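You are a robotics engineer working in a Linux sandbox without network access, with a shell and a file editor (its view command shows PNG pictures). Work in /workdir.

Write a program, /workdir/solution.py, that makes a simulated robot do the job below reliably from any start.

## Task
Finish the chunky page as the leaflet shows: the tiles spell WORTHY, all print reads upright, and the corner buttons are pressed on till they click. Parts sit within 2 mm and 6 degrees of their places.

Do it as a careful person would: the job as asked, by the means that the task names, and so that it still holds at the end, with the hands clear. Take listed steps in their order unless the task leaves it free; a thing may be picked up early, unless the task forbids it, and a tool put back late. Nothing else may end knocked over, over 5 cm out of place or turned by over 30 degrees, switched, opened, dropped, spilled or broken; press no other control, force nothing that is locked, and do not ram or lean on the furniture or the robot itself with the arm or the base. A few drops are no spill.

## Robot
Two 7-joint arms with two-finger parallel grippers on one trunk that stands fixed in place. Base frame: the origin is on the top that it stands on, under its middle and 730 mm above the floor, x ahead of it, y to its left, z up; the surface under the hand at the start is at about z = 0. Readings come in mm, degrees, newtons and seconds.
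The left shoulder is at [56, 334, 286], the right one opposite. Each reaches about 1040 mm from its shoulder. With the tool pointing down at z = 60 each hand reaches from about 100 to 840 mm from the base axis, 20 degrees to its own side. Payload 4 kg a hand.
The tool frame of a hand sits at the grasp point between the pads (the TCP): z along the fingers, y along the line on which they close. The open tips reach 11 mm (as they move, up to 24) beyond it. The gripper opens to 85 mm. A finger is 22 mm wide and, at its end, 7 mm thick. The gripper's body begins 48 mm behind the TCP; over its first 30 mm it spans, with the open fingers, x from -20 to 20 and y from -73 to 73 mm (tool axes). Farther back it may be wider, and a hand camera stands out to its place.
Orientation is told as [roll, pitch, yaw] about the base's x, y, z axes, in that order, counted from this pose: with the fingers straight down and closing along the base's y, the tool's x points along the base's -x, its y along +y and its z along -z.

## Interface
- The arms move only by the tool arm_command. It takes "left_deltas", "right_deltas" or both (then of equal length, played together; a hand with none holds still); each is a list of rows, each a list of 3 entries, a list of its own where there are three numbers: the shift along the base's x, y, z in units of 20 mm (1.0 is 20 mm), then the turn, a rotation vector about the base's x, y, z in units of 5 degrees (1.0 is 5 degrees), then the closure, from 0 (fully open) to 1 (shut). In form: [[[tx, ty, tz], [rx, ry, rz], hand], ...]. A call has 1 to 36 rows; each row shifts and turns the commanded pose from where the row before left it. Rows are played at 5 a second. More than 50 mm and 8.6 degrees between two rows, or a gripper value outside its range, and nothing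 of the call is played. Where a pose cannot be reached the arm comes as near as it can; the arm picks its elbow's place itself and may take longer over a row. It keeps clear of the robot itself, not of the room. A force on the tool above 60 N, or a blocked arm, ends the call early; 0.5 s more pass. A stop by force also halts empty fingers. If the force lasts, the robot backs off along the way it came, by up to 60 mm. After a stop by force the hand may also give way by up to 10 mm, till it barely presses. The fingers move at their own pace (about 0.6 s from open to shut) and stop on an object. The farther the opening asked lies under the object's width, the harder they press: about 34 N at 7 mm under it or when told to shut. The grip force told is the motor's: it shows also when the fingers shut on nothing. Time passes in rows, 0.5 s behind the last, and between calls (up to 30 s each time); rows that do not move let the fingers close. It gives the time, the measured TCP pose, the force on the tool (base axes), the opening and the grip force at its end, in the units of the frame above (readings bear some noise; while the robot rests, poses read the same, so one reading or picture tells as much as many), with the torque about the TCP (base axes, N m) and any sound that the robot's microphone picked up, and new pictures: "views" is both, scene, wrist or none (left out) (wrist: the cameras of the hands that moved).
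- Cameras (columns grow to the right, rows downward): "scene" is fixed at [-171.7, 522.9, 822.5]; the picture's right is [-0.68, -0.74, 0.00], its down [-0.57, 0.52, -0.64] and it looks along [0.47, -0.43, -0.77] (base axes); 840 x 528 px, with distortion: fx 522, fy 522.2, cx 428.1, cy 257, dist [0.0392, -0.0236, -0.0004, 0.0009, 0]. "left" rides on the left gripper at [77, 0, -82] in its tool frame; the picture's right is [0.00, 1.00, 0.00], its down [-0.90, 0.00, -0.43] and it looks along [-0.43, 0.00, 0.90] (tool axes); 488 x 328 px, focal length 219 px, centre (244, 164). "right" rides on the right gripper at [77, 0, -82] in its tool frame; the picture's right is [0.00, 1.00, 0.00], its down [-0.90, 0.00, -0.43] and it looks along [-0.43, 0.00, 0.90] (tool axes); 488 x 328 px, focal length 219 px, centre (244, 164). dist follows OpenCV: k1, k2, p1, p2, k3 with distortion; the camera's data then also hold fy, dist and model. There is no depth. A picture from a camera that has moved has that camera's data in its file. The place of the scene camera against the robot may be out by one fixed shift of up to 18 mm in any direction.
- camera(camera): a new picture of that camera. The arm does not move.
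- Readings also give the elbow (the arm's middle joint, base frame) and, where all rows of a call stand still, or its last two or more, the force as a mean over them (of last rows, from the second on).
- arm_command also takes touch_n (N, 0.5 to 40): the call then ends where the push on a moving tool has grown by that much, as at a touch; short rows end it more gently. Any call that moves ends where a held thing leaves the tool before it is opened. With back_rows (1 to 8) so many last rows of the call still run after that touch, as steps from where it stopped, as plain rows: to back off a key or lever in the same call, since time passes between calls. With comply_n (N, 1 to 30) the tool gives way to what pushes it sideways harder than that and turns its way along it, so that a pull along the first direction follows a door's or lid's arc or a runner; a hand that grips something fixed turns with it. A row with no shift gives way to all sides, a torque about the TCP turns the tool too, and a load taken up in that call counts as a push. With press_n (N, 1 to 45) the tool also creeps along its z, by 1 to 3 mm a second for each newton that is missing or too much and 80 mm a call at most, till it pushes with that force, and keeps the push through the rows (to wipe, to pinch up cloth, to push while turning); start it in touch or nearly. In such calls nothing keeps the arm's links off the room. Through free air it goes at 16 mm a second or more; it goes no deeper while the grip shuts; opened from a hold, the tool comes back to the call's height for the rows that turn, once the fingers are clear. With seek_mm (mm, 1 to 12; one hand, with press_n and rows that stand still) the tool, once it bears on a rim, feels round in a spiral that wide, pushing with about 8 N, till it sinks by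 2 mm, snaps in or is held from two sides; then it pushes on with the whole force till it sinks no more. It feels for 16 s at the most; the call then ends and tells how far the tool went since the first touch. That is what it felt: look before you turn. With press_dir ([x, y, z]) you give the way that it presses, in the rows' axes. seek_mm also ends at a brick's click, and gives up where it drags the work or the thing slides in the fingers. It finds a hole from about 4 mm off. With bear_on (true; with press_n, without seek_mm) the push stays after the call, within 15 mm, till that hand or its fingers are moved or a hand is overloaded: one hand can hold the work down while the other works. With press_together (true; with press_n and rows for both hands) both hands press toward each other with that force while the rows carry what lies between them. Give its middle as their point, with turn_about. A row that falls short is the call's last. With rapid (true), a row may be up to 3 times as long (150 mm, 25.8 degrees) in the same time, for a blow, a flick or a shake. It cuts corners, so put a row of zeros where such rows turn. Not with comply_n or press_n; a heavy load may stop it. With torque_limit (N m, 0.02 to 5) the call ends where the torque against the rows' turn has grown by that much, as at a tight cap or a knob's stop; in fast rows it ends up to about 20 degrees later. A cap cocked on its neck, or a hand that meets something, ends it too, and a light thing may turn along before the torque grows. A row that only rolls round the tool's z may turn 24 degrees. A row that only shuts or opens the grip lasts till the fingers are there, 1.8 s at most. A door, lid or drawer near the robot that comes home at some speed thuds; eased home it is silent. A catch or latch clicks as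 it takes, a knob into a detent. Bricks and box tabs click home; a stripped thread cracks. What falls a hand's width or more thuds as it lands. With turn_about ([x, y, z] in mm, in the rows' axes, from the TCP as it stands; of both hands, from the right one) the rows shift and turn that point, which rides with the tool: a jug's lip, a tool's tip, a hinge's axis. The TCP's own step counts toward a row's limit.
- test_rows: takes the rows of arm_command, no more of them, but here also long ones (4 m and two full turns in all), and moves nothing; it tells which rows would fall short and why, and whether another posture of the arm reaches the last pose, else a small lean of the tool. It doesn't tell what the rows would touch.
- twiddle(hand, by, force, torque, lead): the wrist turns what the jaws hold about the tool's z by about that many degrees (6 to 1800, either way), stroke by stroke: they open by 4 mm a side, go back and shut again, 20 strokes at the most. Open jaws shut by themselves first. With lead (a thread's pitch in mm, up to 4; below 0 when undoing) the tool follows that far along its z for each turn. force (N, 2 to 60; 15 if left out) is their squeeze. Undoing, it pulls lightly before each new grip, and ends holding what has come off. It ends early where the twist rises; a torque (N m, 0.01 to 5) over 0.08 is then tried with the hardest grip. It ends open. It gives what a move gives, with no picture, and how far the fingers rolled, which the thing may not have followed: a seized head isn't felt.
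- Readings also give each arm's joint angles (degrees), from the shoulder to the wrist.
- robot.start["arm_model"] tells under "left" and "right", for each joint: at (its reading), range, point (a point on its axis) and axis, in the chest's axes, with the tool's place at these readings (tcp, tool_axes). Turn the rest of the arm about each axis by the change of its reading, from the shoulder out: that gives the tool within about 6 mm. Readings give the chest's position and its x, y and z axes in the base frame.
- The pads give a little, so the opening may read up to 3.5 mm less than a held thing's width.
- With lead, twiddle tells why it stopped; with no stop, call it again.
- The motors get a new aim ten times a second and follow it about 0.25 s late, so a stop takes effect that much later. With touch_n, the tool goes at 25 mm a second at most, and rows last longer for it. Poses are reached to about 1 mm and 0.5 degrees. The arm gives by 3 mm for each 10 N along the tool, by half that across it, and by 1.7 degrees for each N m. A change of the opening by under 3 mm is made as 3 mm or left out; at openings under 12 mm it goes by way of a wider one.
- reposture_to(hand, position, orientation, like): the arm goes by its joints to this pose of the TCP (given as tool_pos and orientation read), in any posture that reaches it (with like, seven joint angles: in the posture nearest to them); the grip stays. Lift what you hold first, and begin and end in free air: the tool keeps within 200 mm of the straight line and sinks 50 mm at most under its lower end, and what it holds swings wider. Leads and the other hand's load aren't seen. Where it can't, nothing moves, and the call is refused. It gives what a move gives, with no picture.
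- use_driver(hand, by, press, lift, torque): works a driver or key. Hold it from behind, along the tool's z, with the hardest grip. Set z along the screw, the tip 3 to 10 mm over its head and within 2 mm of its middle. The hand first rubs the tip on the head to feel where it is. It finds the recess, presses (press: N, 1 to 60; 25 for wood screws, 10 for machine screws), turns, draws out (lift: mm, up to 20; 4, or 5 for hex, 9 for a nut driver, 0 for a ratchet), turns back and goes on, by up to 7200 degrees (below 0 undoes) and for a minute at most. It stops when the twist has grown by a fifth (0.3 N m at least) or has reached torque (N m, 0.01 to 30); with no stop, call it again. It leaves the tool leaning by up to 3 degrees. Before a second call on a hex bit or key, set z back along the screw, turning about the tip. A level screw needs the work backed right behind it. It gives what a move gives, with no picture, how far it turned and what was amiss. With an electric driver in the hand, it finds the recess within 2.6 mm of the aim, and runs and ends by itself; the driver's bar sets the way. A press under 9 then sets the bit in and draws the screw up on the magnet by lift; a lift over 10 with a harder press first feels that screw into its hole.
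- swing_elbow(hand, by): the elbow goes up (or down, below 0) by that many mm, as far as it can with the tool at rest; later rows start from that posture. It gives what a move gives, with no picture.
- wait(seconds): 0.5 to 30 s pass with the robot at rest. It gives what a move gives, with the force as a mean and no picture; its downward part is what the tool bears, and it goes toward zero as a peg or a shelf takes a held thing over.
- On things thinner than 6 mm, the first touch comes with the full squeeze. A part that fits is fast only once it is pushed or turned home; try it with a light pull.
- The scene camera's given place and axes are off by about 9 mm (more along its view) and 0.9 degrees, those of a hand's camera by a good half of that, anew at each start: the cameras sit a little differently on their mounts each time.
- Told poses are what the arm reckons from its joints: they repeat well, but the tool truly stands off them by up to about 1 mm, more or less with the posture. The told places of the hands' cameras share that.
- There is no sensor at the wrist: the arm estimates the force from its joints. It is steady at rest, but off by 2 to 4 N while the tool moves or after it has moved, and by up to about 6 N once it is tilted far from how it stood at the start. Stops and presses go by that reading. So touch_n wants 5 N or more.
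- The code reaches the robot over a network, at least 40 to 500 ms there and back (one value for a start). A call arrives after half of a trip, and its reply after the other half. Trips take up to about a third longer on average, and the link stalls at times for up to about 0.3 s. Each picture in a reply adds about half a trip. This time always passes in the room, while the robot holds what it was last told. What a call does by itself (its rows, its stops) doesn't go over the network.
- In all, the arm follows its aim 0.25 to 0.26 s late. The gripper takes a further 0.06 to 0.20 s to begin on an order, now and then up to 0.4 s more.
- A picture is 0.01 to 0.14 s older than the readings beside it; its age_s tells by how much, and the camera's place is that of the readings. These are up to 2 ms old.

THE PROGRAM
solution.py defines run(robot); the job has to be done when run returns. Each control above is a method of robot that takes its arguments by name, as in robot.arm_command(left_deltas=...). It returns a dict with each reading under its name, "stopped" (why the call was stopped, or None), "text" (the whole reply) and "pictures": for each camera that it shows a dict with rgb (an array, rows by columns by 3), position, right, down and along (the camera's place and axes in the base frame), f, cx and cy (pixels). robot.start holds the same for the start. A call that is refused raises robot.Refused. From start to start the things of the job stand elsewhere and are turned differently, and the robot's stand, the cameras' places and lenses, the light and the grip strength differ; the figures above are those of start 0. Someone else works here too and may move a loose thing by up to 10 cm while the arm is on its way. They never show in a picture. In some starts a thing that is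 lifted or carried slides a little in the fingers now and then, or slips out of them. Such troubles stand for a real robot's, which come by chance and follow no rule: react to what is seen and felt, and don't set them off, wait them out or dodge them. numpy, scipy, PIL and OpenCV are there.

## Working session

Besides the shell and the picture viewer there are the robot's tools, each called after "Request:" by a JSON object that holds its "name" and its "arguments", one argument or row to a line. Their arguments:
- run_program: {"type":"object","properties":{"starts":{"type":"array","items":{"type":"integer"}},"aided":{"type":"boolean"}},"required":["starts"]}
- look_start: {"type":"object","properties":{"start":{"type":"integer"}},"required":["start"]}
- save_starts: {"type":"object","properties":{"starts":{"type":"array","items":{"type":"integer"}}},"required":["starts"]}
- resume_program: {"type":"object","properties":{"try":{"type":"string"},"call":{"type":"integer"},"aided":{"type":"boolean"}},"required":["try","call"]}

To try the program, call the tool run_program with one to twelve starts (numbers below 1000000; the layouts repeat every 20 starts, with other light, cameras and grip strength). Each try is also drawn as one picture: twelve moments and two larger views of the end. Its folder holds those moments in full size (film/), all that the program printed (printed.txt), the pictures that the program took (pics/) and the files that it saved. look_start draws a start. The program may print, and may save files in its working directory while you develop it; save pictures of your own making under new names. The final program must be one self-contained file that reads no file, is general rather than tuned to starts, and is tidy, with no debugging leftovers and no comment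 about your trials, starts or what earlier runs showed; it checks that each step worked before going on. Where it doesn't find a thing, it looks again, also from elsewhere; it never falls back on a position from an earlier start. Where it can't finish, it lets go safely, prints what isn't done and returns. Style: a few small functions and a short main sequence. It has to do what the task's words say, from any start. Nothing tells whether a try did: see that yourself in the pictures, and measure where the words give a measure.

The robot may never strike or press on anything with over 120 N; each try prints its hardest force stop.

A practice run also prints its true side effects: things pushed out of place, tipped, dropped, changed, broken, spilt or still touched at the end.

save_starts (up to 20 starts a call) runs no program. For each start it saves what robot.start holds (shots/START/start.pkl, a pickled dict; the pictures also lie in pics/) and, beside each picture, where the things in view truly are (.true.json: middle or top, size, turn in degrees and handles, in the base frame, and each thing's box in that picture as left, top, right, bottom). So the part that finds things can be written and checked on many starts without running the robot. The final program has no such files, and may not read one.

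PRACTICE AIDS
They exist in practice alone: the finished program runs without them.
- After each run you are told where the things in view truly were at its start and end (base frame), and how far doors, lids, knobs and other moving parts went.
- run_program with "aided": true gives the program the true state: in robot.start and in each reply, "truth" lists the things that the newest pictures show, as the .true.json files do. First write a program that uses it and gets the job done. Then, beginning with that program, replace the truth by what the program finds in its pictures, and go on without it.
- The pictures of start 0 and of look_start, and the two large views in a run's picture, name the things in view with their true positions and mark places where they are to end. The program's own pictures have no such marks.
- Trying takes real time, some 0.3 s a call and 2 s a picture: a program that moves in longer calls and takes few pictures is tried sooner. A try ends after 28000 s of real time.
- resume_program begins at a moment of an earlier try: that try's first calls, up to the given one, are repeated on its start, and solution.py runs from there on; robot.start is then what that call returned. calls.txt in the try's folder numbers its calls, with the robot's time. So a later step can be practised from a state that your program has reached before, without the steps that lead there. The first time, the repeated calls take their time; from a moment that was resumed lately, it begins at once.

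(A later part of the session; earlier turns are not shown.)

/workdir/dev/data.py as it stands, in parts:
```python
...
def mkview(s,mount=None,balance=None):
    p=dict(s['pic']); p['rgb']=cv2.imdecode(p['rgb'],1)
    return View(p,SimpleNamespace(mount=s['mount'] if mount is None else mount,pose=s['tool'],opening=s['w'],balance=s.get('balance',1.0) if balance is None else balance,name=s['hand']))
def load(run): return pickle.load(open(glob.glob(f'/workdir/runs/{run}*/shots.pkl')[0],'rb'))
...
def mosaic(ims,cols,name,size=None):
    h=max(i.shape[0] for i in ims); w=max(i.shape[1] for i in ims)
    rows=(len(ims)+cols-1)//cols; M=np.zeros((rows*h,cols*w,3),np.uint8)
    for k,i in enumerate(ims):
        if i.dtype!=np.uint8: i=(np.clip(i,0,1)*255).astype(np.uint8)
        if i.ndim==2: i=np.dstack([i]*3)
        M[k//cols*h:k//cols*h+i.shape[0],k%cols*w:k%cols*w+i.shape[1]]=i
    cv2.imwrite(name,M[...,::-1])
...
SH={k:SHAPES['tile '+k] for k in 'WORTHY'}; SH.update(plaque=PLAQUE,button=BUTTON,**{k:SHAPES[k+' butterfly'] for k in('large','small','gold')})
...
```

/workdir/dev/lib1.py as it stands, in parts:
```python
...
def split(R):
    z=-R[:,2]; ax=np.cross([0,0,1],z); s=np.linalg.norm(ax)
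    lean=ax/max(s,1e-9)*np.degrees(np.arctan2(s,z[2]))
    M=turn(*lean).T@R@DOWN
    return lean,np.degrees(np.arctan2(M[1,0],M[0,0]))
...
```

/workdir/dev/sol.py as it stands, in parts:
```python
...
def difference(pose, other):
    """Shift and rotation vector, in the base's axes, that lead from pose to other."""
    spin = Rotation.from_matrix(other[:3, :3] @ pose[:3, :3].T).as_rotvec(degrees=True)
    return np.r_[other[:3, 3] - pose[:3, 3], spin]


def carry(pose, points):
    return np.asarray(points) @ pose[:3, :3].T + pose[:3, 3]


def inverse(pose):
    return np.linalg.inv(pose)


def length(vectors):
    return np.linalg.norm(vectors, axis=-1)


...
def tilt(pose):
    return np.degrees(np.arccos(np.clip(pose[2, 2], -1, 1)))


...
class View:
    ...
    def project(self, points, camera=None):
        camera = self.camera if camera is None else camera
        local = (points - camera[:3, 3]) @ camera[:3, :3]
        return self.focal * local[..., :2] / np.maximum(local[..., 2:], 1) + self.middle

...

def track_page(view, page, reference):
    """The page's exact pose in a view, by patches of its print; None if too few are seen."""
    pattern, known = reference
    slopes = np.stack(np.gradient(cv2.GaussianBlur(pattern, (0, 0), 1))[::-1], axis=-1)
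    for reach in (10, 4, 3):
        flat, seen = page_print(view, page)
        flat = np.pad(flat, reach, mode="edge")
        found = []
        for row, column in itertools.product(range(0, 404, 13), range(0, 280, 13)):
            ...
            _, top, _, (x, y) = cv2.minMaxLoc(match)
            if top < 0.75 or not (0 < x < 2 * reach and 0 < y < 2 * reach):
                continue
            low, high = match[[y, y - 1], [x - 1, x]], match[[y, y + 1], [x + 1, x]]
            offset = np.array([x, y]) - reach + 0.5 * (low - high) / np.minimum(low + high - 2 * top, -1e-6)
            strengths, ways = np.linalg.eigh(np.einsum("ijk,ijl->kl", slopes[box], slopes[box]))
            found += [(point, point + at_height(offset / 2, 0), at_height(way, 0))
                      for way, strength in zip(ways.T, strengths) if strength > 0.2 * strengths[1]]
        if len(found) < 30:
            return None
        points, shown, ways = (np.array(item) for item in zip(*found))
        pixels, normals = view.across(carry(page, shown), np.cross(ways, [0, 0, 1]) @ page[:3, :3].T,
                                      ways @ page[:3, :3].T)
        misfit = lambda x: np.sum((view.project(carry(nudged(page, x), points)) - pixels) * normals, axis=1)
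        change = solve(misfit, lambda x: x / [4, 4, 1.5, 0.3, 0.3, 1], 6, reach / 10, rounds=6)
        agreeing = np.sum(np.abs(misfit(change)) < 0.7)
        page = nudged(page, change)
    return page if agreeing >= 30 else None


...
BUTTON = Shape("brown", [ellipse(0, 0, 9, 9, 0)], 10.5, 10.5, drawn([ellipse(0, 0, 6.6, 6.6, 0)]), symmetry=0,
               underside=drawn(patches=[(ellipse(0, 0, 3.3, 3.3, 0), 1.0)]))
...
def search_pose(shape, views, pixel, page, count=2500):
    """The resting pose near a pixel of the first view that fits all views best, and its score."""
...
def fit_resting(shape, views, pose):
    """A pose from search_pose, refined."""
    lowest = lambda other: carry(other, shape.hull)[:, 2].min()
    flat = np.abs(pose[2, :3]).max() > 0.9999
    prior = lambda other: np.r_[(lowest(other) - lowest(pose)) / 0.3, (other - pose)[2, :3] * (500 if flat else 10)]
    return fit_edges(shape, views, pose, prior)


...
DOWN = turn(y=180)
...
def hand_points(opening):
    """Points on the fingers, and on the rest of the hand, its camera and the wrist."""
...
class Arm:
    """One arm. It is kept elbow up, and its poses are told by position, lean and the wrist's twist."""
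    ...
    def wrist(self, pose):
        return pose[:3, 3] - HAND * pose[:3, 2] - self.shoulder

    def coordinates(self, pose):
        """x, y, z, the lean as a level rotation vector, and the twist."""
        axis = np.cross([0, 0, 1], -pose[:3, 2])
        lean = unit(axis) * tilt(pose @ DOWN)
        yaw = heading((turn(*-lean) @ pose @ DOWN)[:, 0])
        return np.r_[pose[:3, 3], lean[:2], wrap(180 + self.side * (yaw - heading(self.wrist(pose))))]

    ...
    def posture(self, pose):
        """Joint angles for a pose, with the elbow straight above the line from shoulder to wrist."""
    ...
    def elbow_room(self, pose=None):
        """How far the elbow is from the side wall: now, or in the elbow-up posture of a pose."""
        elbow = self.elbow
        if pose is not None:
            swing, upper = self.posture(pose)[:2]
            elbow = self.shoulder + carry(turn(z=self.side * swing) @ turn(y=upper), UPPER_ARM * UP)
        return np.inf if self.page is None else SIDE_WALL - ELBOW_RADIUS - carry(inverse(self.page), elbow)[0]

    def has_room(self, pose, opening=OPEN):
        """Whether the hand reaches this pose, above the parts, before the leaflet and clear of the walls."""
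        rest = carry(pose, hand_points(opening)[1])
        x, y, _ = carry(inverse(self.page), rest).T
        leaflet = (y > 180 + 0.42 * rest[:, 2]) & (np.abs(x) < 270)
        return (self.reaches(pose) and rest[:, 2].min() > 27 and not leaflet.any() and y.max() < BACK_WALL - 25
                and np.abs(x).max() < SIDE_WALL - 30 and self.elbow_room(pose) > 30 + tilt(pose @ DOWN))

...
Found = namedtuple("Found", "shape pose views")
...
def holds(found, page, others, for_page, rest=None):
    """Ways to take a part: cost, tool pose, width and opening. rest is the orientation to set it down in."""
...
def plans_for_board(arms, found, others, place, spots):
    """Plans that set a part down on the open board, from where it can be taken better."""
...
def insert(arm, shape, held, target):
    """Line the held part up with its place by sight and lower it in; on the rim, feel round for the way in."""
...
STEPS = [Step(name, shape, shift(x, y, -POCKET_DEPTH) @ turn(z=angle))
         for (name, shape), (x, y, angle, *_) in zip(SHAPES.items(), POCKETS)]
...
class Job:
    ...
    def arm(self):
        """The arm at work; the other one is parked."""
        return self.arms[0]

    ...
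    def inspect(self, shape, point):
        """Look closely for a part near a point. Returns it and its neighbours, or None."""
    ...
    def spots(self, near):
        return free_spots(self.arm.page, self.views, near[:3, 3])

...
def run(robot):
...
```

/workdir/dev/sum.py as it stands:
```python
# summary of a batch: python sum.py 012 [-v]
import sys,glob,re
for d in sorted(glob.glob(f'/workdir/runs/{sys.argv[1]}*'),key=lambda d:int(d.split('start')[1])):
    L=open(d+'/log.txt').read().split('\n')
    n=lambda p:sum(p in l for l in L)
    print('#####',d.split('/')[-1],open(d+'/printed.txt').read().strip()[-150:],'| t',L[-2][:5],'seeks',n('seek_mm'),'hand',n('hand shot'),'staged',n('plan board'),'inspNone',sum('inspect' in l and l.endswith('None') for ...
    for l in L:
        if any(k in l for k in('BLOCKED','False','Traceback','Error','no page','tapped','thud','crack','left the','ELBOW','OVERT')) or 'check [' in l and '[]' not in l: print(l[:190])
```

Request:
{"name": "run_program", "arguments": {
  "starts": [20,22,23,28,31,32],
  "aided": true
}}

```text
start 20: the program ran to its end; ended at 2732 s after 1544 calls; force stops 0; side effects: none; picture: runs/017_start20/film.png
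truly, at the start (base frame, mm): pink letter tile middle [241.0, 443.0, 11.0], turned 59.0 degrees; orange letter tile middle [498.0, 126.0, 15.0], turned 94.0 degrees; yellow letter tile middle [354.0, 305.0, 15.0], turned -134.0 degrees; teal letter tile middle [236.0, 381.0, 15.0], turned 71.0 degrees; blue letter tile middle [396.0, 423.0, 15.0], turned -80.0 degrees; verse plaque middle [471.0, 374.0, 15.0], turned -95.0 degrees; large chunky butterfly middle [489.0, -2.0, 16.0], turned -67.0 degrees; small chunky butterfly middle [528.0, -252.0, 8.0], turned 115.0 degrees; gold chunky butterfly middle [347.0, -380.0, 10.0], turned 60.0 degrees; corner button middle [456.0, -76.0, 13.0], turned -36.0 degrees; corner button middle [359.0, -211.0, 13.0], turned 174.0 degrees; corner button middle [271.0, -321.0, 13.0], turned 103.0 degrees; corner button middle [197.0, -308.0, 13.0], turned 120.0 degrees; chunky page middle [335.0, 30.0, 14.0], turned -90.0 degrees; blue project board middle [355.0, 30.0, 8.0], turned -90.0 degrees; page leaflet middle [627.0, 30.0, 133.0], turned -90.0 degrees
truly, at the end (base frame, mm): pink letter tile middle [241.0, 443.0, 11.0], turned 59.0 degrees; orange letter tile middle [395.0, 65.0, 17.0], turned 90.0 degrees; yellow letter tile middle [395.0, 42.0, 17.0], turned -89.0 degrees; green letter tile middle [395.0, 19.0, 17.0], turned -89.0 degrees; teal letter tile middle [395.0, -3.0, 17.0], turned 91.0 degrees; blue letter tile middle [395.0, -26.0, 17.0], turned -89.0 degrees; verse plaque middle [324.0, 6.0, 17.0], turned -94.0 degrees; large chunky butterfly middle [348.0, 68.0, 18.0], turned -70.0 degrees; small chunky butterfly middle [289.0, 66.0, 18.0], turned -110.0 degrees; gold chunky butterfly middle [259.0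, 18.0, 18.0], turned -80.0 degrees; corner button middle [424.0, 89.0, 19.0], turned -43.0 degrees; corner button middle [247.0, -28.0, 19.0], turned -123.0 degrees; corner button middle [425.0, -27.0, 19.0], turned 156.0 degrees; corner button middle [246.0, 88.0, 19.0], turned 137.0 degrees; shut green tin middle [357.0, 525.0, 11.0], turned -85.0 degrees; blue ribbon reel middle [345.0, -465.0, 9.0], turned -90.0 degrees
Not done: tile W

start 22: the program ran to its end; ended at 1171 s after 687 calls; force stops 0; side effects: none; picture: runs/017_start22/film.png
truly, at the start (base frame, mm): pink letter tile middle [208.0, 320.0, 15.0], turned 46.0 degrees; orange letter tile middle [358.0, -170.0, 15.0], turned -14.0 degrees; yellow letter tile middle [395.0, 309.0, 15.0], turned 92.0 degrees; green letter tile middle [133.0, 123.0, 7.0], turned -82.0 degrees; teal letter tile middle [294.0, 337.0, 13.0], turned -21.0 degrees; blue letter tile middle [410.0, 268.0, 15.0], turned -14.0 degrees; verse plaque middle [318.0, 159.0, 15.0], turned -59.0 degrees; large chunky butterfly middle [326.0, -221.0, 16.0], turned -9.0 degrees; small chunky butterfly middle [316.0, -448.0, 16.0], turned 82.0 degrees; gold chunky butterfly middle [458.0, -451.0, 16.0], turned 177.0 degrees; corner button middle [471.0, -226.0, 13.0], turned -36.0 degrees; corner button middle [406.0, -377.0, 13.0], turned -50.0 degrees; corner button middle [273.0, -322.0, 13.0], turned -80.0 degrees; corner button middle [264.0, -202.0, 13.0], turned -8.0 degrees; page leaflet middle [627.0, -70.0, 133.0], turned -90.0 degrees; blue project board middle [355.0, -70.0, 8.0], turned -90.0 degrees
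truly, at the end (base frame, mm): pink letter tile middle [395.0, -13.0, 17.0], turned -90.0 degrees; orange letter tile middle [394.0, -36.0, 17.0], turned -90.0 degrees; yellow letter tile middle [395.0, -58.0, 17.0], turned -89.0 degrees; green letter tile middle [395.0, -81.0, 17.0], turned -89.0 degrees; teal letter tile middle [394.0, -104.0, 17.0], turned -90.0 degrees; blue letter tile middle [394.0, -127.0, 17.0], turned -90.0 degrees; verse plaque middle [323.0, -94.0, 17.0], turned -94.0 degrees; large chunky butterfly middle [348.0, -32.0, 18.0], turned -70.0 degrees; small chunky butterfly middle [289.0, -34.0, 18.0], turned -110.0 degrees; gold chunky butterfly middle [259.0, -82.0, 18.0], turned -80.0 degrees; corner button middle [246.0, -128.0, 19.0], turned 6.0 degrees; corner button middle [424.0, -12.0, 19.0], turned 33.0 degrees; corner button middle [424.0, -128.0, 19.0], turned 124.0 degrees; corner button middle [246.0, -12.0, 19.0], turned 98.0 degrees; shut orange tin middle [308.0, 492.0, 11.0], turned -110.0 degrees; blue ribbon reel middle [345.0, -565.0, 9.0], turned -90.0 degrees
The page is finished.

start 23: the program ran to its end; ended at 1510 s after 868 calls; force stops 0; side effects: none; picture: runs/017_start23/film.png
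truly, at the start (base frame, mm): pink letter tile middle [181.0, 193.0, 7.0], turned 72.0 degrees; orange letter tile middle [437.0, -72.0, 15.0], turned 73.0 degrees; yellow letter tile middle [316.0, 372.0, 15.0], turned -179.0 degrees; green letter tile middle [142.0, 146.0, 7.0], turned -134.0 degrees; teal letter tile middle [136.0, 227.0, 7.0], turned 172.0 degrees; blue letter tile middle [473.0, 286.0, 15.0], turned -78.0 degrees; verse plaque middle [332.0, 440.0, 13.0], turned 177.0 degrees; large chunky butterfly middle [437.0, 147.0, 16.0], turned -82.0 degrees; small chunky butterfly middle [389.0, -317.0, 16.0], turned 21.0 degrees; gold chunky butterfly middle [393.0, -385.0, 10.0], turned 172.0 degrees; corner button middle [376.0, -114.0, 13.0], turned -178.0 degrees; corner button middle [364.0, -267.0, 13.0], turned -16.0 degrees; corner button middle [272.0, -254.0, 13.0], turned 30.0 degrees; corner button middle [261.0, -346.0, 13.0], turned -147.0 degrees; page leaflet middle [629.0, 21.0, 133.0], turned -90.0 degrees; blue project board middle [355.0, 30.0, 8.0], turned -90.0 degrees
truly, at the end (base frame, mm): pink letter tile middle [396.0, 88.0, 17.0], turned -90.0 degrees; orange letter tile middle [396.0, 65.0, 17.0], turned -90.0 degrees; yellow letter tile middle [396.0, 42.0, 17.0], turned -90.0 degrees; green letter tile middle [395.0, 19.0, 17.0], turned -90.0 degrees; teal letter tile middle [395.0, -4.0, 17.0], turned 90.0 degrees; blue letter tile middle [395.0, -26.0, 17.0], turned -90.0 degrees; verse plaque middle [324.0, 7.0, 17.0], turned -94.0 degrees; large chunky butterfly middle [348.0, 69.0, 18.0], turned -70.0 degrees; small chunky butterfly middle [290.0, 66.0, 18.0], turned -110.0 degrees; gold chunky butterfly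 middle [259.0, 19.0, 18.0], turned -79.0 degrees; corner button middle [246.0, 89.0, 19.0], turned -142.0 degrees; corner button middle [424.0, 89.0, 19.0], turned 116.0 degrees; corner button middle [424.0, -27.0, 19.0], turned -36.0 degrees; corner button middle [246.0, -27.0, 19.0], turned 93.0 degrees; shut green tin middle [357.0, 525.0, 11.0], turned -85.0 degrees; blue ribbon reel middle [345.0, -465.0, 9.0], turned -90.0 degrees
The page is finished.

start 28: the program ran to its end; ended at 1108 s after 602 calls; force stops 0; side effects: none; picture: runs/017_start28/film.png
truly, at the start (base frame, mm): pink letter tile middle [181.0, 257.0, 7.0], turned -178.0 degrees; orange letter tile middle [354.0, 132.0, 15.0], turned 82.0 degrees; yellow letter tile middle [441.0, 299.0, 15.0], turned 28.0 degrees; green letter tile middle [297.0, 260.0, 15.0], turned -104.0 degrees; teal letter tile middle [177.0, -27.0, 10.0], turned -37.0 degrees; blue letter tile middle [438.0, 179.0, 15.0], turned 4.0 degrees; verse plaque middle [370.0, 283.0, 15.0], turned -171.0 degrees; large chunky butterfly middle [452.0, -201.0, 16.0], turned 94.0 degrees; small chunky butterfly middle [418.0, -336.0, 16.0], turned -119.0 degrees; gold chunky butterfly middle [480.0, -410.0, 16.0], turned 16.0 degrees; corner button middle [312.0, -242.0, 13.0], turned 37.0 degrees; corner button middle [353.0, -312.0, 13.0], turned -153.0 degrees; corner button middle [199.0, -120.0, 13.0], turned 172.0 degrees; corner button middle [196.0, -351.0, 13.0], turned -144.0 degrees; page leaflet middle [627.0, -70.0, 133.0], turned -90.0 degrees; chunky page middle [335.0, -70.0, 14.0], turned -90.0 degrees
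truly, at the end (base frame, mm): pink letter tile middle [395.0, -14.0, 17.0], turned -91.0 degrees; orange letter tile middle [395.0, -36.0, 17.0], turned 89.0 degrees; yellow letter tile middle [395.0, -59.0, 17.0], turned -91.0 degrees; green letter tile middle [395.0, -82.0, 17.0], turned -90.0 degrees; teal letter tile middle [394.0, -105.0, 17.0], turned -90.0 degrees; blue letter tile middle [395.0, -127.0, 17.0], turned -90.0 degrees; verse plaque middle [323.0, -94.0, 17.0], turned -95.0 degrees; large chunky butterfly middle [349.0, -32.0, 18.0], turned -71.0 degrees; small chunky butterfly middle [290.0, -33.0, 18.0], turned -110.0 degrees; gold chunky butterfly middle [259.0, -81.0, 18.0], turned -81.0 degrees; corner button middle [247.0, -11.0, 19.0], turned 70.0 degrees; corner button middle [425.0, -12.0, 19.0], turned -40.0 degrees; corner button middle [423.0, -128.0, 19.0], turned -168.0 degrees; corner button middle [245.0, -127.0, 19.0], turned 18.0 degrees; shut orange tin middle [308.0, 492.0, 11.0], turned -110.0 degrees; blue ribbon reel middle [345.0, -565.0, 9.0], turned -90.0 degrees
The page is finished.

start 31: the program ran to its end; ended at 2469 s after 1360 calls; force stops 0; side effects: none; picture: runs/017_start31/film.png
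truly, at the start (base frame, mm): pink letter tile middle [309.0, 254.0, 15.0], turned -140.0 degrees; orange letter tile middle [477.0, -9.0, 15.0], turned -134.0 degrees; yellow letter tile middle [512.0, 179.0, 15.0], turned 90.0 degrees; green letter tile middle [57.0, 139.0, 7.0], turned 20.0 degrees; teal letter tile middle [219.0, 156.0, 15.0], turned -167.0 degrees; blue letter tile middle [370.0, 172.0, 15.0], turned -113.0 degrees; verse plaque middle [335.0, 337.0, 13.0], turned 82.0 degrees; large chunky butterfly middle [492.0, -192.0, 16.0], turned -97.0 degrees; small chunky butterfly middle [370.0, -405.0, 16.0], turned -170.0 degrees; gold chunky butterfly middle [489.0, -459.0, 16.0], turned -23.0 degrees; corner button middle [349.0, 46.0, 13.0], turned 94.0 degrees; corner button middle [436.0, -343.0, 13.0], turned -156.0 degrees; corner button middle [181.0, -337.0, 5.0], turned 107.0 degrees; corner button middle [252.0, -197.0, 13.0], turned 120.0 degrees; page leaflet middle [627.0, -70.0, 133.0], turned -90.0 degrees; chunky page middle [335.0, -70.0, 14.0], turned -90.0 degrees
truly, at the end (base frame, mm): pink letter tile middle [396.0, -12.0, 17.0], turned -90.0 degrees; orange letter tile middle [396.0, -35.0, 17.0], turned -90.0 degrees; yellow letter tile middle [396.0, -58.0, 17.0], turned -89.0 degrees; green letter tile middle [395.0, -81.0, 17.0], turned -90.0 degrees; teal letter tile middle [395.0, -104.0, 17.0], turned 90.0 degrees; blue letter tile middle [395.0, -127.0, 17.0], turned -89.0 degrees; verse plaque middle [324.0, -93.0, 17.0], turned -94.0 degrees; large chunky butterfly middle [348.0, -31.0, 18.0], turned -71.0 degrees; small chunky butterfly middle [290.0, -33.0, 18.0], turned -110.0 degrees; gold chunky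 butterfly middle [259.0, -81.0, 18.0], turned -81.0 degrees; corner button middle [424.0, -128.0, 19.0], turned 49.0 degrees; corner button middle [425.0, -12.0, 19.0], turned -38.0 degrees; corner button middle [246.0, -127.0, 19.0], turned -107.0 degrees; corner button middle [247.0, -11.0, 19.0], turned -135.0 degrees; shut orange tin middle [308.0, 492.0, 11.0], turned -110.0 degrees; blue ribbon reel middle [345.0, -565.0, 9.0], turned -90.0 degrees
The page is finished.

start 32: the program ran to its end; ended at 1541 s after 940 calls; force stops 0; side effects: none; picture: runs/017_start32/film.png
truly, at the start (base frame, mm): pink letter tile middle [169.0, 344.0, 15.0], turned 115.0 degrees; orange letter tile middle [382.0, 234.0, 15.0], turned -151.0 degrees; yellow letter tile middle [333.0, 389.0, 15.0], turned 59.0 degrees; teal letter tile middle [182.0, 429.0, 15.0], turned 42.0 degrees; blue letter tile middle [334.0, 469.0, 15.0], turned 108.0 degrees; verse plaque middle [466.0, 344.0, 14.0], turned 107.0 degrees; large chunky butterfly middle [323.0, -89.0, 16.0], turned -69.0 degrees; small chunky butterfly middle [432.0, -229.0, 16.0], turned -153.0 degrees; gold chunky butterfly middle [395.0, -154.0, 16.0], turned 158.0 degrees; corner button middle [440.0, -52.0, 13.0], turned -130.0 degrees; corner button middle [376.0, -333.0, 5.0], turned 52.0 degrees; corner button middle [165.0, -229.0, 13.0], turned 155.0 degrees; corner button middle [207.0, -164.0, 13.0], turned -54.0 degrees; page leaflet middle [585.0, 69.0, 133.0], turned -90.0 degrees; blue project board middle [305.0, 80.0, 8.0], turned -90.0 degrees; chunky page middle [285.0, 80.0, 14.0], turned -90.0 degrees
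truly, at the end (base frame, mm): yellow letter tile middle [346.0, 92.0, 17.0], turned -90.0 degrees; green letter tile middle [345.0, 69.0, 17.0], turned -90.0 degrees; teal letter tile middle [346.0, 46.0, 17.0], turned -90.0 degrees; blue letter tile middle [345.0, 24.0, 17.0], turned -90.0 degrees; verse plaque middle [274.0, 56.0, 17.0], turned -94.0 degrees; large chunky butterfly middle [298.0, 119.0, 18.0], turned -70.0 degrees; small chunky butterfly middle [240.0, 116.0, 18.0], turned -110.0 degrees; gold chunky butterfly middle [209.0, 68.0, 18.0], turned -80.0 degrees; corner button middle [197.0, 22.0, 19.0], turned 123.0 degrees; corner button middle [196.0, 138.0, 19.0], turned 125.0 degrees; corner button middle [375.0, 23.0, 19.0], turned 167.0 degrees; shut green tin middle [307.0, 575.0, 11.0], turned -85.0 degrees; blue ribbon reel middle [295.0, -415.0, 9.0], turned -90.0 degrees; shut orange tin middle [258.0, 642.0, 11.0], turned -110.0 degrees; shut purple tin middle [200.0, 580.0, 11.0], turned -78.0 degrees; white ribbon reel middle [252.0, -482.0, 9.0], turned -90.0 degrees
The page is finished.
```

```bash
cd /workdir && python dev/sum.py 017 | cut -c1-200 | head -120
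```

```text
##### 017_start20 Not done: tile W | t 2731  seeks 3 hand 13 staged 7 inspNone 31 ['== tile W False real 1977 cpu 312'] ['calls 1544 minroom 52.41 rss 477']
 192   BLOCKED no way to take the part in ['finish', 'advance', 'choose'] shot 16
 232   BLOCKED no way to take the part in ['finish', 'advance', 'choose'] shot 19
 265   BLOCKED no way to take the part in ['finish', 'advance', 'choose'] shot 22
 295   BLOCKED no way to take the part in ['finish', 'advance', 'choose'] shot 25
 744 survey right 4 (False,)
 780 survey left 4 (False,)
 909 == tile W False real 673 cpu 109
1314   BLOCKED the part is no longer where it was seen in ['finish', 'advance', 'pick'] shot 123
1747  tapped True
1905  tapped True
1908  in place False gold butterfly shot 159 [1.78 0.08 0.00] 2.10
1916 == check ['tile W']
1957   BLOCKED no way to take the part in ['finish', 'advance', 'choose'] shot 163
1995   BLOCKED no way to take the part in ['finish', 'advance', 'choose'] shot 166
2026   BLOCKED no way to take the part in ['finish', 'advance', 'choose'] shot 169
2054   BLOCKED no way to take the part in ['finish', 'advance', 'choose'] shot 172
2312 survey left 4 (False,)
2347 survey right 4 (False,)
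2413 == tile W False real 1977 cpu 312
2419  in place False large butterfly shot 212 [0.39 -1.52 0.26] 2.05
2426 == check ['tile W']
2459   BLOCKED no way to take the part in ['finish', 'advance', 'choose'] shot 216
2498   BLOCKED no way to take the part in ['finish', 'advance', 'choose'] shot 219
2529   BLOCKED no way to take the part in ['finish', 'advance', 'choose'] shot 222
2556   BLOCKED no way to take the part in ['finish', 'advance', 'choose'] shot 225
##### 017_start22 The page is finished. | t 1171  seeks 3 hand 14 staged 6 inspNone 0 ['== button 4 True real 1071 cpu 170'] ['calls 687 minroom 173.32 rss 445']
1157  in place False small butterfly shot 85 [1.29 -0.83 0.31] 2.06
##### 017_start23 The page is finished. | t 1509  seeks 2 hand 14 staged 10 inspNone 1 ['== button 4 True real 1302 cpu 162'] ['calls 868 minroom 72.42 rss 439']
1079  tapped True
1127   BLOCKED the part is no longer where it was seen in ['finish', 'advance', 'pick'] shot 77
1361  tapped True
1390   BLOCKED the page or the part in the hand can't be seen in ['put_in', 'insert', 'see_in_hand'] shot 93
1420   BLOCKED the page or the part in the hand can't be seen in ['put_in', 'insert', 'see_in_hand'] shot 96
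##### 017_start28 The page is finished. | t 1107  seeks 7 hand 14 staged 3 inspNone 0 ['== button 4 True real 1070 cpu 119'] ['calls 602 minroom 232.48 rss 424']
 940  tapped True
##### 017_start31 The page is finished. | t 2468  seeks 5 hand 14 staged 10 inspNone 18 ['== button 4 True real 2106 cpu 223'] ['calls 1360 minroom 109.32 rss 448']
 200    ! arm_command call 89 stopped in row 3 (left hand): the held thing left the tool []
 200   BLOCKED stopped in row 3 (left hand): the held thing left the tool; the commanded pose is now the measured one in ['insert', 'travel', 'move'] shot 15
 431    ! arm_command call 216 stopped in row 7 (left hand): the held thing left the tool []
 431   BLOCKED something lies where the part was to be set down in ['finish', 'advance', 'set_down'] shot 33
 771    ! arm_command call 389 stopped in row 2 (right hand): the held thing left the tool []
1027  tapped True
1392  tapped True
1419   BLOCKED no way to take the part in ['finish', 'advance', 'choose'] shot 88
1496   BLOCKED the fingers didn't close on the part in ['advance', 'pick', 'close_on'] shot 91
1545   BLOCKED no way to take the part in ['finish', 'advance', 'choose'] shot 93
1588   BLOCKED no way to take the part in ['finish', 'advance', 'choose'] shot 95
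2108 survey right 4 (False,)
2150 survey left 4 (False,)
2268 == button 4 False real 1904 cpu 207
2277 == check ['button 4']
2311   BLOCKED no way to take the part in ['finish', 'advance', 'choose'] shot 159
##### 017_start32 The page is finished. | t 1540  seeks 5 hand 14 staged 14 inspNone 0 ['== button 4 True real 1359 cpu 153'] ['calls 940 minroom 28.93 rss 437']
1451    ELBOW ROOM 39.74 arm_command
1453    ELBOW ROOM 33.74 arm_command
1455    ELBOW ROOM 28.93 arm_command
1526  in place False small butterfly shot 102 [1.86 0.02 -0.48] 2.06
```

```bash
cd /workdir && sed -n 1,22p runs/017_start20/log.txt | cut -c1-200; echo; awk '$1>=1300 && $1<=1345' runs/017_start20/log.txt | cut -c1-200; echo ------; awk '$1>=1340 && $1<=1460' runs/017_start23/log.txt | cut -c1-200; echo -----;  awk '$1>=1395 && $1<=1600 || $1>2270' runs/017_start31/log.txt | cut -c1-200
```

```text
  58 calib right 3 [336, 30, 14, -90, 0] [-2.20 -3.91 2.01 0.56 0.30 -0.60]
  88 survey right 4 ()
 130 calib left 3 [337, 30, 14, -90, 0] [-1.94 -1.31 11.68 -0.05 0.15 -0.47]
 160 survey left 4 ()
 192  inspect tile W [242 443] left shot 16 ([240, 440, 5, 60, 34], '', [2.05, 2.11, 2.04], ['tile H'])
 192   BLOCKED no way to take the part in ['finish', 'advance', 'choose'] shot 16
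 232  inspect tile W [245 447] left shot 19 ([240, 440, 5, 60, 33], '', [2.02, 1.98, 2.04], ['tile H'])
 232   BLOCKED no way to take the part in ['finish', 'advance', 'choose'] shot 19
 265  inspect tile W [252 441] left shot 22 ([240, 440, 5, 60, 33], '', [2.1, 2.03, 2.0], ['tile H'])
 265   BLOCKED no way to take the part in ['finish', 'advance', 'choose'] shot 22
 295  inspect tile W [248 454] left shot 25 ([240, 440, 5, 60, 33], '', [2.03, 2.08, 2.1], ['tile H'])
 295   BLOCKED no way to take the part in ['finish', 'advance', 'choose'] shot 25
 310  inspect tile W [246 441] left shot 27 None
 319  inspect tile W [242 443] left shot 28 None
 366  inspect tile W [456 -80] right shot 32 None
 403  inspect tile W [357 -217] right shot 36 None
 414    ! swing_elbow call 216  ['right hand out of reach, approached as far as the arm can: row 1']
 414    swing [188.9, -406.9, 678.9]
 439  inspect tile W [272 -326] right shot 40 None
 479  inspect tile W [337 30] right shot 43 None
 511 survey right 5 (True,)
 579 survey left 5 (True,)

1314   BLOCKED the part is no longer where it was seen in ['finish', 'advance', 'pick'] shot 123
1320  inspect large butterfly [487 2.00] left shot 124 ([473, -28, 8, -62, 0], '', [2.21], ['button'])
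1320  plan page left cost 3.26 w 38.54 50.54 lean 0 
1337   feel free [-0.26 0.04 -0.46 -0.05] F [0.60 0.60 1.30]
1338  grip 36.34 38.00 5.70
1342   hand shot 126 [0.32 0.33 0.01 -0.06 -0.57 -0.06] page [0.61 0.33 0.20 -0.00]
------
1340   feel touch [0.36 -0.21 5.49 0.18] F [-0.50 -0.60 1.10]
1344   press 22 {} [0.10 0.90 0.10] F [-0.90 -2.20 4.80]
1354   feel touch [0.40 0.70 6.00 -0.00] F [-0.80 -0.30 2.00]
1357    ! arm_command call 779  ['heard: snap']
1359   press 30 {} [0.00 0.00 -1.40] F [-1.00 -0.40 5.90]
1361  tapped True
1361 == button 3 True real 1185 cpu 148
1371  inspect button [271 -255] right shot 90 None
1375  inspect button [390 -171] right shot 91 ([390, -171, 8, -107, 0], '', [1.83], [])
1375  plan page right cost 0.46 w 18.07 30.07 lean 0 
1383   feel free [0.63 0.16 0.43 0.02] F [-1.10 0.30 -0.30]
1385  grip 11.07 17.90 21.10
1390   BLOCKED the page or the part in the hand can't be seen in ['put_in', 'insert', 'see_in_hand'] shot 93
1398   feel touch [-0.60 0.40 10.40 0.10] F [-0.70 -0.30 0.30]
1405  inspect button [318 -170] right shot 94 ([317, -171, 8, 150, 0], '', [1.82], [])
1405  plan page right cost 0.13 w 18.07 30.07 lean 0 
1413   feel free [-0.24 0.25 1.05 -0.04] F [-1.40 -0.40 0.00]
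1415  grip 11.07 17.60 24.60
1420   BLOCKED the page or the part in the hand can't be seen in ['put_in', 'insert', 'see_in_hand'] shot 96
1429   feel touch [-0.10 -0.10 10.40 0.00] F [-1.10 0.40 1.50]
1460  inspect button [394 -220] right shot 99 ([394, -221, 8, 45, 0], '', [1.48, 1.98, 1.68], [])
1460  plan page right cost 1.41 w 18.02 30.02 lean 0 
-----
1419  inspect button [181 -336] right shot 88 ([181, -337, 0, 116, 0], '', [2.04, 1.9], [])
1419   BLOCKED no way to take the part in ['finish', 'advance', 'choose'] shot 88
1461  inspect button [181 -337] right shot 90 ([181, -336, 0, 165, 0], '', [2.0, 1.62], [])
1461  plan board left cost 36.32 w 18.06 30.06 lean 15 ([318, -220, 8, -88, 0], 15)
1495   feel free [-0.06 -0.07 0.33 -0.46] F [-1.30 -1.40 2.20]
1496   BLOCKED the fingers didn't close on the part in ['advance', 'pick', 'close_on'] shot 91
1545  inspect button [181 -336] right shot 93 ([181, -338, 0, -139, 0], '', [1.99, 1.66], [])
1545   BLOCKED no way to take the part in ['finish', 'advance', 'choose'] shot 93
1588  inspect button [181 -338] right shot 95 ([181, -338, 0, 159, 0], '', [2.12, 1.69], [])
1588   BLOCKED no way to take the part in ['finish', 'advance', 'choose'] shot 95
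2277 == check ['button 4']
2311  inspect button [182 -338] right shot 159 ([181, -338, 0, 179, 0], '', [2.08, 1.73], [])
2311   BLOCKED no way to take the part in ['finish', 'advance', 'choose'] shot 159
2352  inspect button [181 -338] right shot 161 ([181, -338, 0, -166, 0], '', [1.93, 1.7], [])
2352  plan board left cost 37.05 w 18.06 30.06 lean 15 ([316, -219, 8, -90, 0], 15)
2374   feel free [-0.32 0.38 -1.29 -0.18] F [-0.30 -0.90 0.80]
2376  grip 11.06 18.00 36.00
2390   feel touch [0.22 -0.25 3.53 -0.04] F [-1.40 -1.10 1.00]
2405  inspect button [316 -219] right shot 163 ([316, -219, 8, 82, 0], '', [2.07], [])
2405  plan page right cost 0.74 w 18.02 30.02 lean 0 
2414   feel free [0.39 0.03 -0.10 -0.21] F [-1.80 -0.60 1.40]
2416  grip 11.02 18.00 35.70
2422   hand shot 165 [0.34 -0.11 0.14 0.01 -0.24 0.00] page [0.33 -0.27 0.15 -0.00]
2427   feel touch [-0.09 -0.13 8.64 0.04] F [-2.00 0.40 1.30]
2444    ! arm_command call 1349  ['the right tool went since the first touch: [-0.3, 1.5, -2.9]']
2446   press 10 {'seek_mm': 2} [-0.50 1.80 -2.80] F [-3.00 -8.60 3.90]
2449    ! arm_command call 1351  ['heard: snap']
2451   press 22 {} [-0.40 -0.10 -1.40] F [-4.10 -8.50 5.70]
2456 == button 4 True real 2106 cpu 223
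2459 == check []
2468 calls 1360 minroom 109.32 rss 448
```

```bash
cd /workdir && ls shots | tr '\n' ' '; cat > dev/plan.py <<'E'
from data import *
import sol
def world(run,ids):
    D=load(run); st=pickle.load(open('/workdir/shots/%d/start.pkl'%(int(run.split('start')[1])%20),'rb'))
    R=SimpleNamespace(start=st); arms={n:Arm(R,n) for n in('right','left')}
    for n,a in arms.items():
        for k,v in D['arms'][n].items(): setattr(a,k,v)
    vs=[mkview(D['shots'][i]) for i in ids]; name=D['shots'][ids[-1]]['hand']; a=arms[name]; a.pose=vs[-1].tool
    for v in vs: v.arm=a
    J=Job.__new__(Job); J.arms=[a]+[b for b in arms.values() if b is not a]; J.surveys=[mkview(s) for s in D['shots'][:14]]; J.close_views=vs; J.done=[]
    return J,vs,D
def why(arm,pose,opening):
    j=arm.posture(pose); rest=carry(pose,hand_points(opening)[1])
    return dict(w=round(length(arm.wrist(pose))),j1=round(j[1]),j5=round(j[5]),tw=round(arm.coordinates(pose)[5]),z=round(rest[:,2].min()),el=round(arm.elbow_room(pose)),ok=bool(arm.has_room(pose,opening)))
if __name__=='__main__':
  for run,ids,shape,pt,st in(('017_start20',[14,15,16],SH['W'],[241,443,11],0),('017_start31',[87,88],BUTTON,[181,-337,5],13)):
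    J,vs,D=world(run,ids); page=J.arm.page
    pose,sc=search_pose(shape,vs,vs[0].project(np.array(pt,float)),page); pose=fit_resting(shape,vs,pose); f=Found(shape,pose,vs)
    print(run,pose.round(2),sc,J.arm.shoulder,np.array(J.spots(pose)).round())
    hs=sorted(holds(f,page,[],False,np.eye(4)),key=lambda h:h[0])
    for c,tool,w,o in hs[:400]:
        y=why(J.arm,tool,o)
        if shape is not BUTTON or y['ok']: print(round(c,1),'lean',round(tilt(tool@DOWN)),tool[:3,2].round(2),round(w,1),y)
    print(len(hs),[(round(p.cost),p.arm.name) for p in sorted(plans_for_board(J.arms,f,[],STEPS[st].place,J.spots(pose)),key=lambda p:p.cost)[:10]])
E
cd dev; OMP_NUM_THREADS=1 python plan.py
```

```text
0 1 10 11 12 13 14 15 16 17 18 19 2 3 4 5 6 7 8 9 017_start20 [[  0.41  -0.87   0.27 239.56]
 [  0.73   0.49   0.48 440.02]
 [ -0.55   0.     0.84   4.99]
 [  0.     0.     0.     1.  ]] 1.954994256744167 [ 60.1 330.  285.6] [[314. 180.   8.]
 [339. 180.   8.]
 [289. 180.   8.]
 [364. 181.   8.]]
7.3 lean 3 [-0.03 -0.05 -1.  ] 22.0 {'w': 239, 'j1': 28, 'j5': 9, 'tw': -26, 'z': 88, 'el': 955, 'ok': False}
7.3 lean 3 [-0.03 -0.05 -1.  ] 22.0 {'w': 239, 'j1': 28, 'j5': 9, 'tw': 154, 'z': 88, 'el': 955, 'ok': False}
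10.3 lean 18 [-0.16 -0.27 -0.95] 22.0 {'w': 313, 'j1': 34, 'j5': 31, 'tw': 161, 'z': 79, 'el': 999, 'ok': False}
10.3 lean 18 [-0.16 -0.27 -0.95] 22.0 {'w': 313, 'j1': 34, 'j5': 31, 'tw': -19, 'z': 72, 'el': 999, 'ok': False}
13.3 lean 33 [-0.27 -0.48 -0.84] 22.0 {'w': 385, 'j1': 44, 'j5': 50, 'tw': 165, 'z': 65, 'el': 1049, 'ok': False}
13.3 lean 33 [-0.27 -0.48 -0.84] 22.0 {'w': 385, 'j1': 44, 'j5': 50, 'tw': -15, 'z': 38, 'el': 1049, 'ok': False}
13.7 lean 12 [ 0.1   0.18 -0.98] 22.0 {'w': 168, 'j1': 30, 'j5': -20, 'tw': 140, 'z': 85, 'el': 917, 'ok': False}
13.7 lean 12 [ 0.1   0.18 -0.98] 22.0 {'w': 168, 'j1': 30, 'j5': -20, 'tw': -40, 'z': 85, 'el': 917, 'ok': False}
22.3 lean 48 [-0.37 -0.65 -0.66] 22.0 {'w': 452, 'j1': 55, 'j5': 68, 'tw': 167, 'z': 48, 'el': 1095, 'ok': False}
22.3 lean 48 [-0.37 -0.65 -0.66] 22.0 {'w': 452, 'j1': 55, 'j5': 68, 'tw': -13, 'z': 1, 'el': 1095, 'ok': False}
22.8 lean 27 [ 0.22  0.39 -0.89] 22.0 {'w': 114, 'j1': 59, 'j5': -66, 'tw': 112, 'z': 57, 'el': 791, 'ok': False}
22.8 lean 27 [ 0.22  0.39 -0.89] 22.0 {'w': 114, 'j1': 59, 'j5': -66, 'tw': -68, 'z': 75, 'el': 791, 'ok': False}
31.5 lean 63 [-0.44 -0.78 -0.45] 22.0 {'w': 512, 'j1': 66, 'j5': 84, 'tw': 168, 'z': 28, 'el': 1131, 'ok': False}
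31.5 lean 63 [-0.44 -0.78 -0.45] 22.0 {'w': 512, 'j1': 66, 'j5': 84, 'tw': -12, 'z': -34, 'el': 1131, 'ok': False}
14 [(36, 'right')]
017_start31 [[   0.41    0.91   -0.    180.99]
 [  -0.91    0.41    0.   -336.5 ]
 [   0.      0.      1.      0.05]
 [   0.      0.      0.      1.  ]] 2.0002379559664636 [  59.9 -330.1  285.7] [[ 314. -218.    8.]
 [ 339. -218.    8.]
 [ 264. -218.    8.]
 [ 364. -219.    8.]]
44 [(19, 'left'), (19, 'left'), (20, 'left'), (20, 'left'), (27, 'left'), (27, 'left'), (30, 'left'), (30, 'left'), (32, 'left'), (32, 'left')]
```

```bash
cd /workdir && python - <<'E'
import sys; sys.path.insert(0,'dev')
from data import *
D=load('017_start31'); ims=[]
for i in (90,91,92,162):
    s=D['shots'][i]; v=mkview(s); ims.append(v.rgb); print(i,s['tag'],s['hand'],s['tool'][:3,3].round(1),s['tool'][:3,2].round(2),s['tool'][:3,1].round(2),[t['centre'] for t in s['truth'] if t['name']=='corner button'])
D=load('017_start23')
for i in (93,100,101):
    s=D['shots'][i]; v=mkview(s); ims.append(v.rgb); print(i,s['tag'],s['hand'],s['tool'][:3,3].round(1),s['tool'][:3,1].round(2))
mosaic(ims[:6],3,'pics/a.png')
E
awk '$1>=1490 && $1<=1500' runs/017_start31/calls.txt | head -3; grep -n "149[0-9]\." runs/017_start31/calls.txt | cut -c1-250 | head
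```

```text
90 inspect right [ 165.8 -401.9  102.1] [-0.    0.5  -0.87] [-0.45  0.77  0.45] [[424.0, -127.0, 19.0], [423.0, -11.0, 19.0], [181.0, -337.0, 5.0], [245.0, -12.0, 19.0]]
91 finish left [ 196.2 -336.7   61.3] [-0.26 -0.   -0.97] [ 0.  1. -0.] [[424.0, -127.0, 19.0], [423.0, -11.0, 19.0], [181.0, -337.0, 5.0], [245.0, -12.0, 19.0]]
92 inspect right [ 207.4 -308.9   70. ] [-0.35 -0.36 -0.86] [-0.82  0.56  0.1 ] [[424.0, -127.0, 19.0], [423.0, -11.0, 19.0], [181.0, -338.0, 5.0], [245.0, -12.0, 19.0]]
162 finish left [ 195.  -338.    62.6] [-0.26  0.01 -0.97] [-0.03 -1.    0.  ] [[424.0, -127.0, 19.0], [423.0, -11.0, 19.0], [181.0, -338.0, 5.0], [245.0, -12.0, 19.0]]
93 see_in_hand right [247.6 -29.6  66. ] [-0.01  1.    0.01]
100 finish right [ 393.6 -220.4   69.3] [-0.96  0.26 -0.  ]
101 see_in_hand right [247.1 -29.2  65.6] [ 0.01 -1.   -0.  ]
829:829 1491.0 s arm_command
830:830 1491.5 s camera
831:831 1493.0 s arm_command
832:832 1495.1 s arm_command
833:833 1496.9 s arm_command
834:834 1498.8 s arm_command
```

View /workdir/pics/a.png

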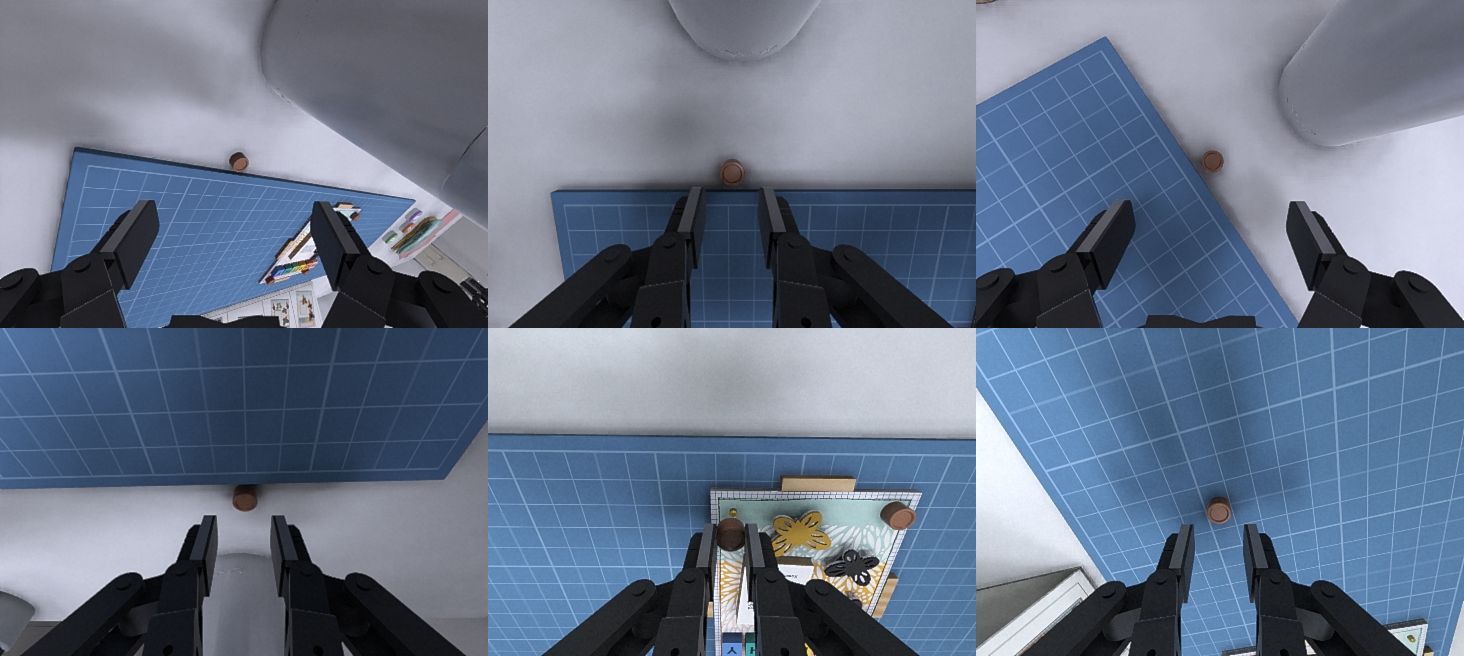

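```bash
cd /workdir/dev && cat > t27.py <<'E'
from data import *
import sol,inspect
src=inspect.getsource(sol.track_page).replace('if len(found) < 30:','if len(found) < 4:').replace('return page if agreeing >= 30 else None','return page,len(found),agreeing').replace('def track_page','def tp')
exec(src,sol.__dict__)
R=[]
for run in glob.glob('/workdir/runs/017*'):
    D=load(os.path.basename(run))
    for i,s in enumerate(D['shots']):
        if s['tag']!='see_in_hand': continue
        v=mkview(s); r=sol.tp(v,s['page'],D['arms'][s['hand']]['reference'])
        cam=carry(inverse(s['page']),v.camera[:3,3])[:2]
        R.append((r[2],r[1],run[-7:],i,s.get('shape'),cam.round().tolist(),difference(s['page'],r[0])[[0,1,2,5]].round(1).tolist()) if r else (0,0,run[-7:],i))
for r in sorted(R)[:16]: print(r)
print(np.percentile([r[0] for r in R],[25,50,75]))
E
OMP_NUM_THREADS=1 python t27.py
```

```text
(np.int64(30), 30, 'start23', 93, None, [59.0, -169.0], [0.3, 0.3, -0.2, -0.6])
(np.int64(31), 31, 'start23', 96, None, [58.0, -170.0], [0.3, 0.2, -0.1, -0.7])
(np.int64(52), 52, 'start31', 86, 'button', [-63.0, -167.0], [0.2, 1.4, 0.3, -1.0])
(np.int64(55), 58, 'start28', 68, 'button', [63.0, 17.0], [-0.7, -0.1, -0.6, 0.5])
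(np.int64(56), 73, 'start22', 69, 'button', [-60.0, 17.0], [-0.3, 2.8, -0.2, 0.0])
(np.int64(59), 69, 'start22', 74, 'button', [54.0, 16.0], [1.5, 0.2, -0.0, 0.1])
(np.int64(63), 63, 'start23', 89, 'button', [-58.0, -170.0], [-0.7, -0.2, -0.2, 0.8])
(np.int64(66), 66, 'start28', 71, 'button', [-54.0, -160.0], [0.7, 1.2, -0.4, 0.3])
(np.int64(66), 76, 'start32', 84, 'button', [-62.0, 14.0], [0.1, 0.6, -0.7, -0.1])
(np.int64(67), 68, 'start20', 145, 'button', [-59.0, 169.0], [0.6, -0.2, -0.0, 0.0])
(np.int64(72), 75, 'start28', 64, 'button', [-61.0, 160.0], [-0.1, -0.6, 0.1, -0.1])
(np.int64(79), 79, 'start23', 75, 'button', [-57.0, 170.0], [0.1, -0.1, 0.4, 0.0])
(np.int64(79), 82, 'start31', 76, 'button', [58.0, 162.0], [-0.7, -2.7, 0.9, 1.7])
(np.int64(81), 89, 'start32', 89, 'button', [54.0, 16.0], [0.8, 0.2, -0.5, 0.1])
(np.int64(82), 82, 'start23', 83, 'button', [59.0, 170.0], [0.4, 0.9, 0.4, -0.2])
(np.int64(84), 85, 'start31', 73, 'button', [-53.0, 164.0], [0.8, 0.7, 0.6, -0.0])
[119. 174. 274.]
```

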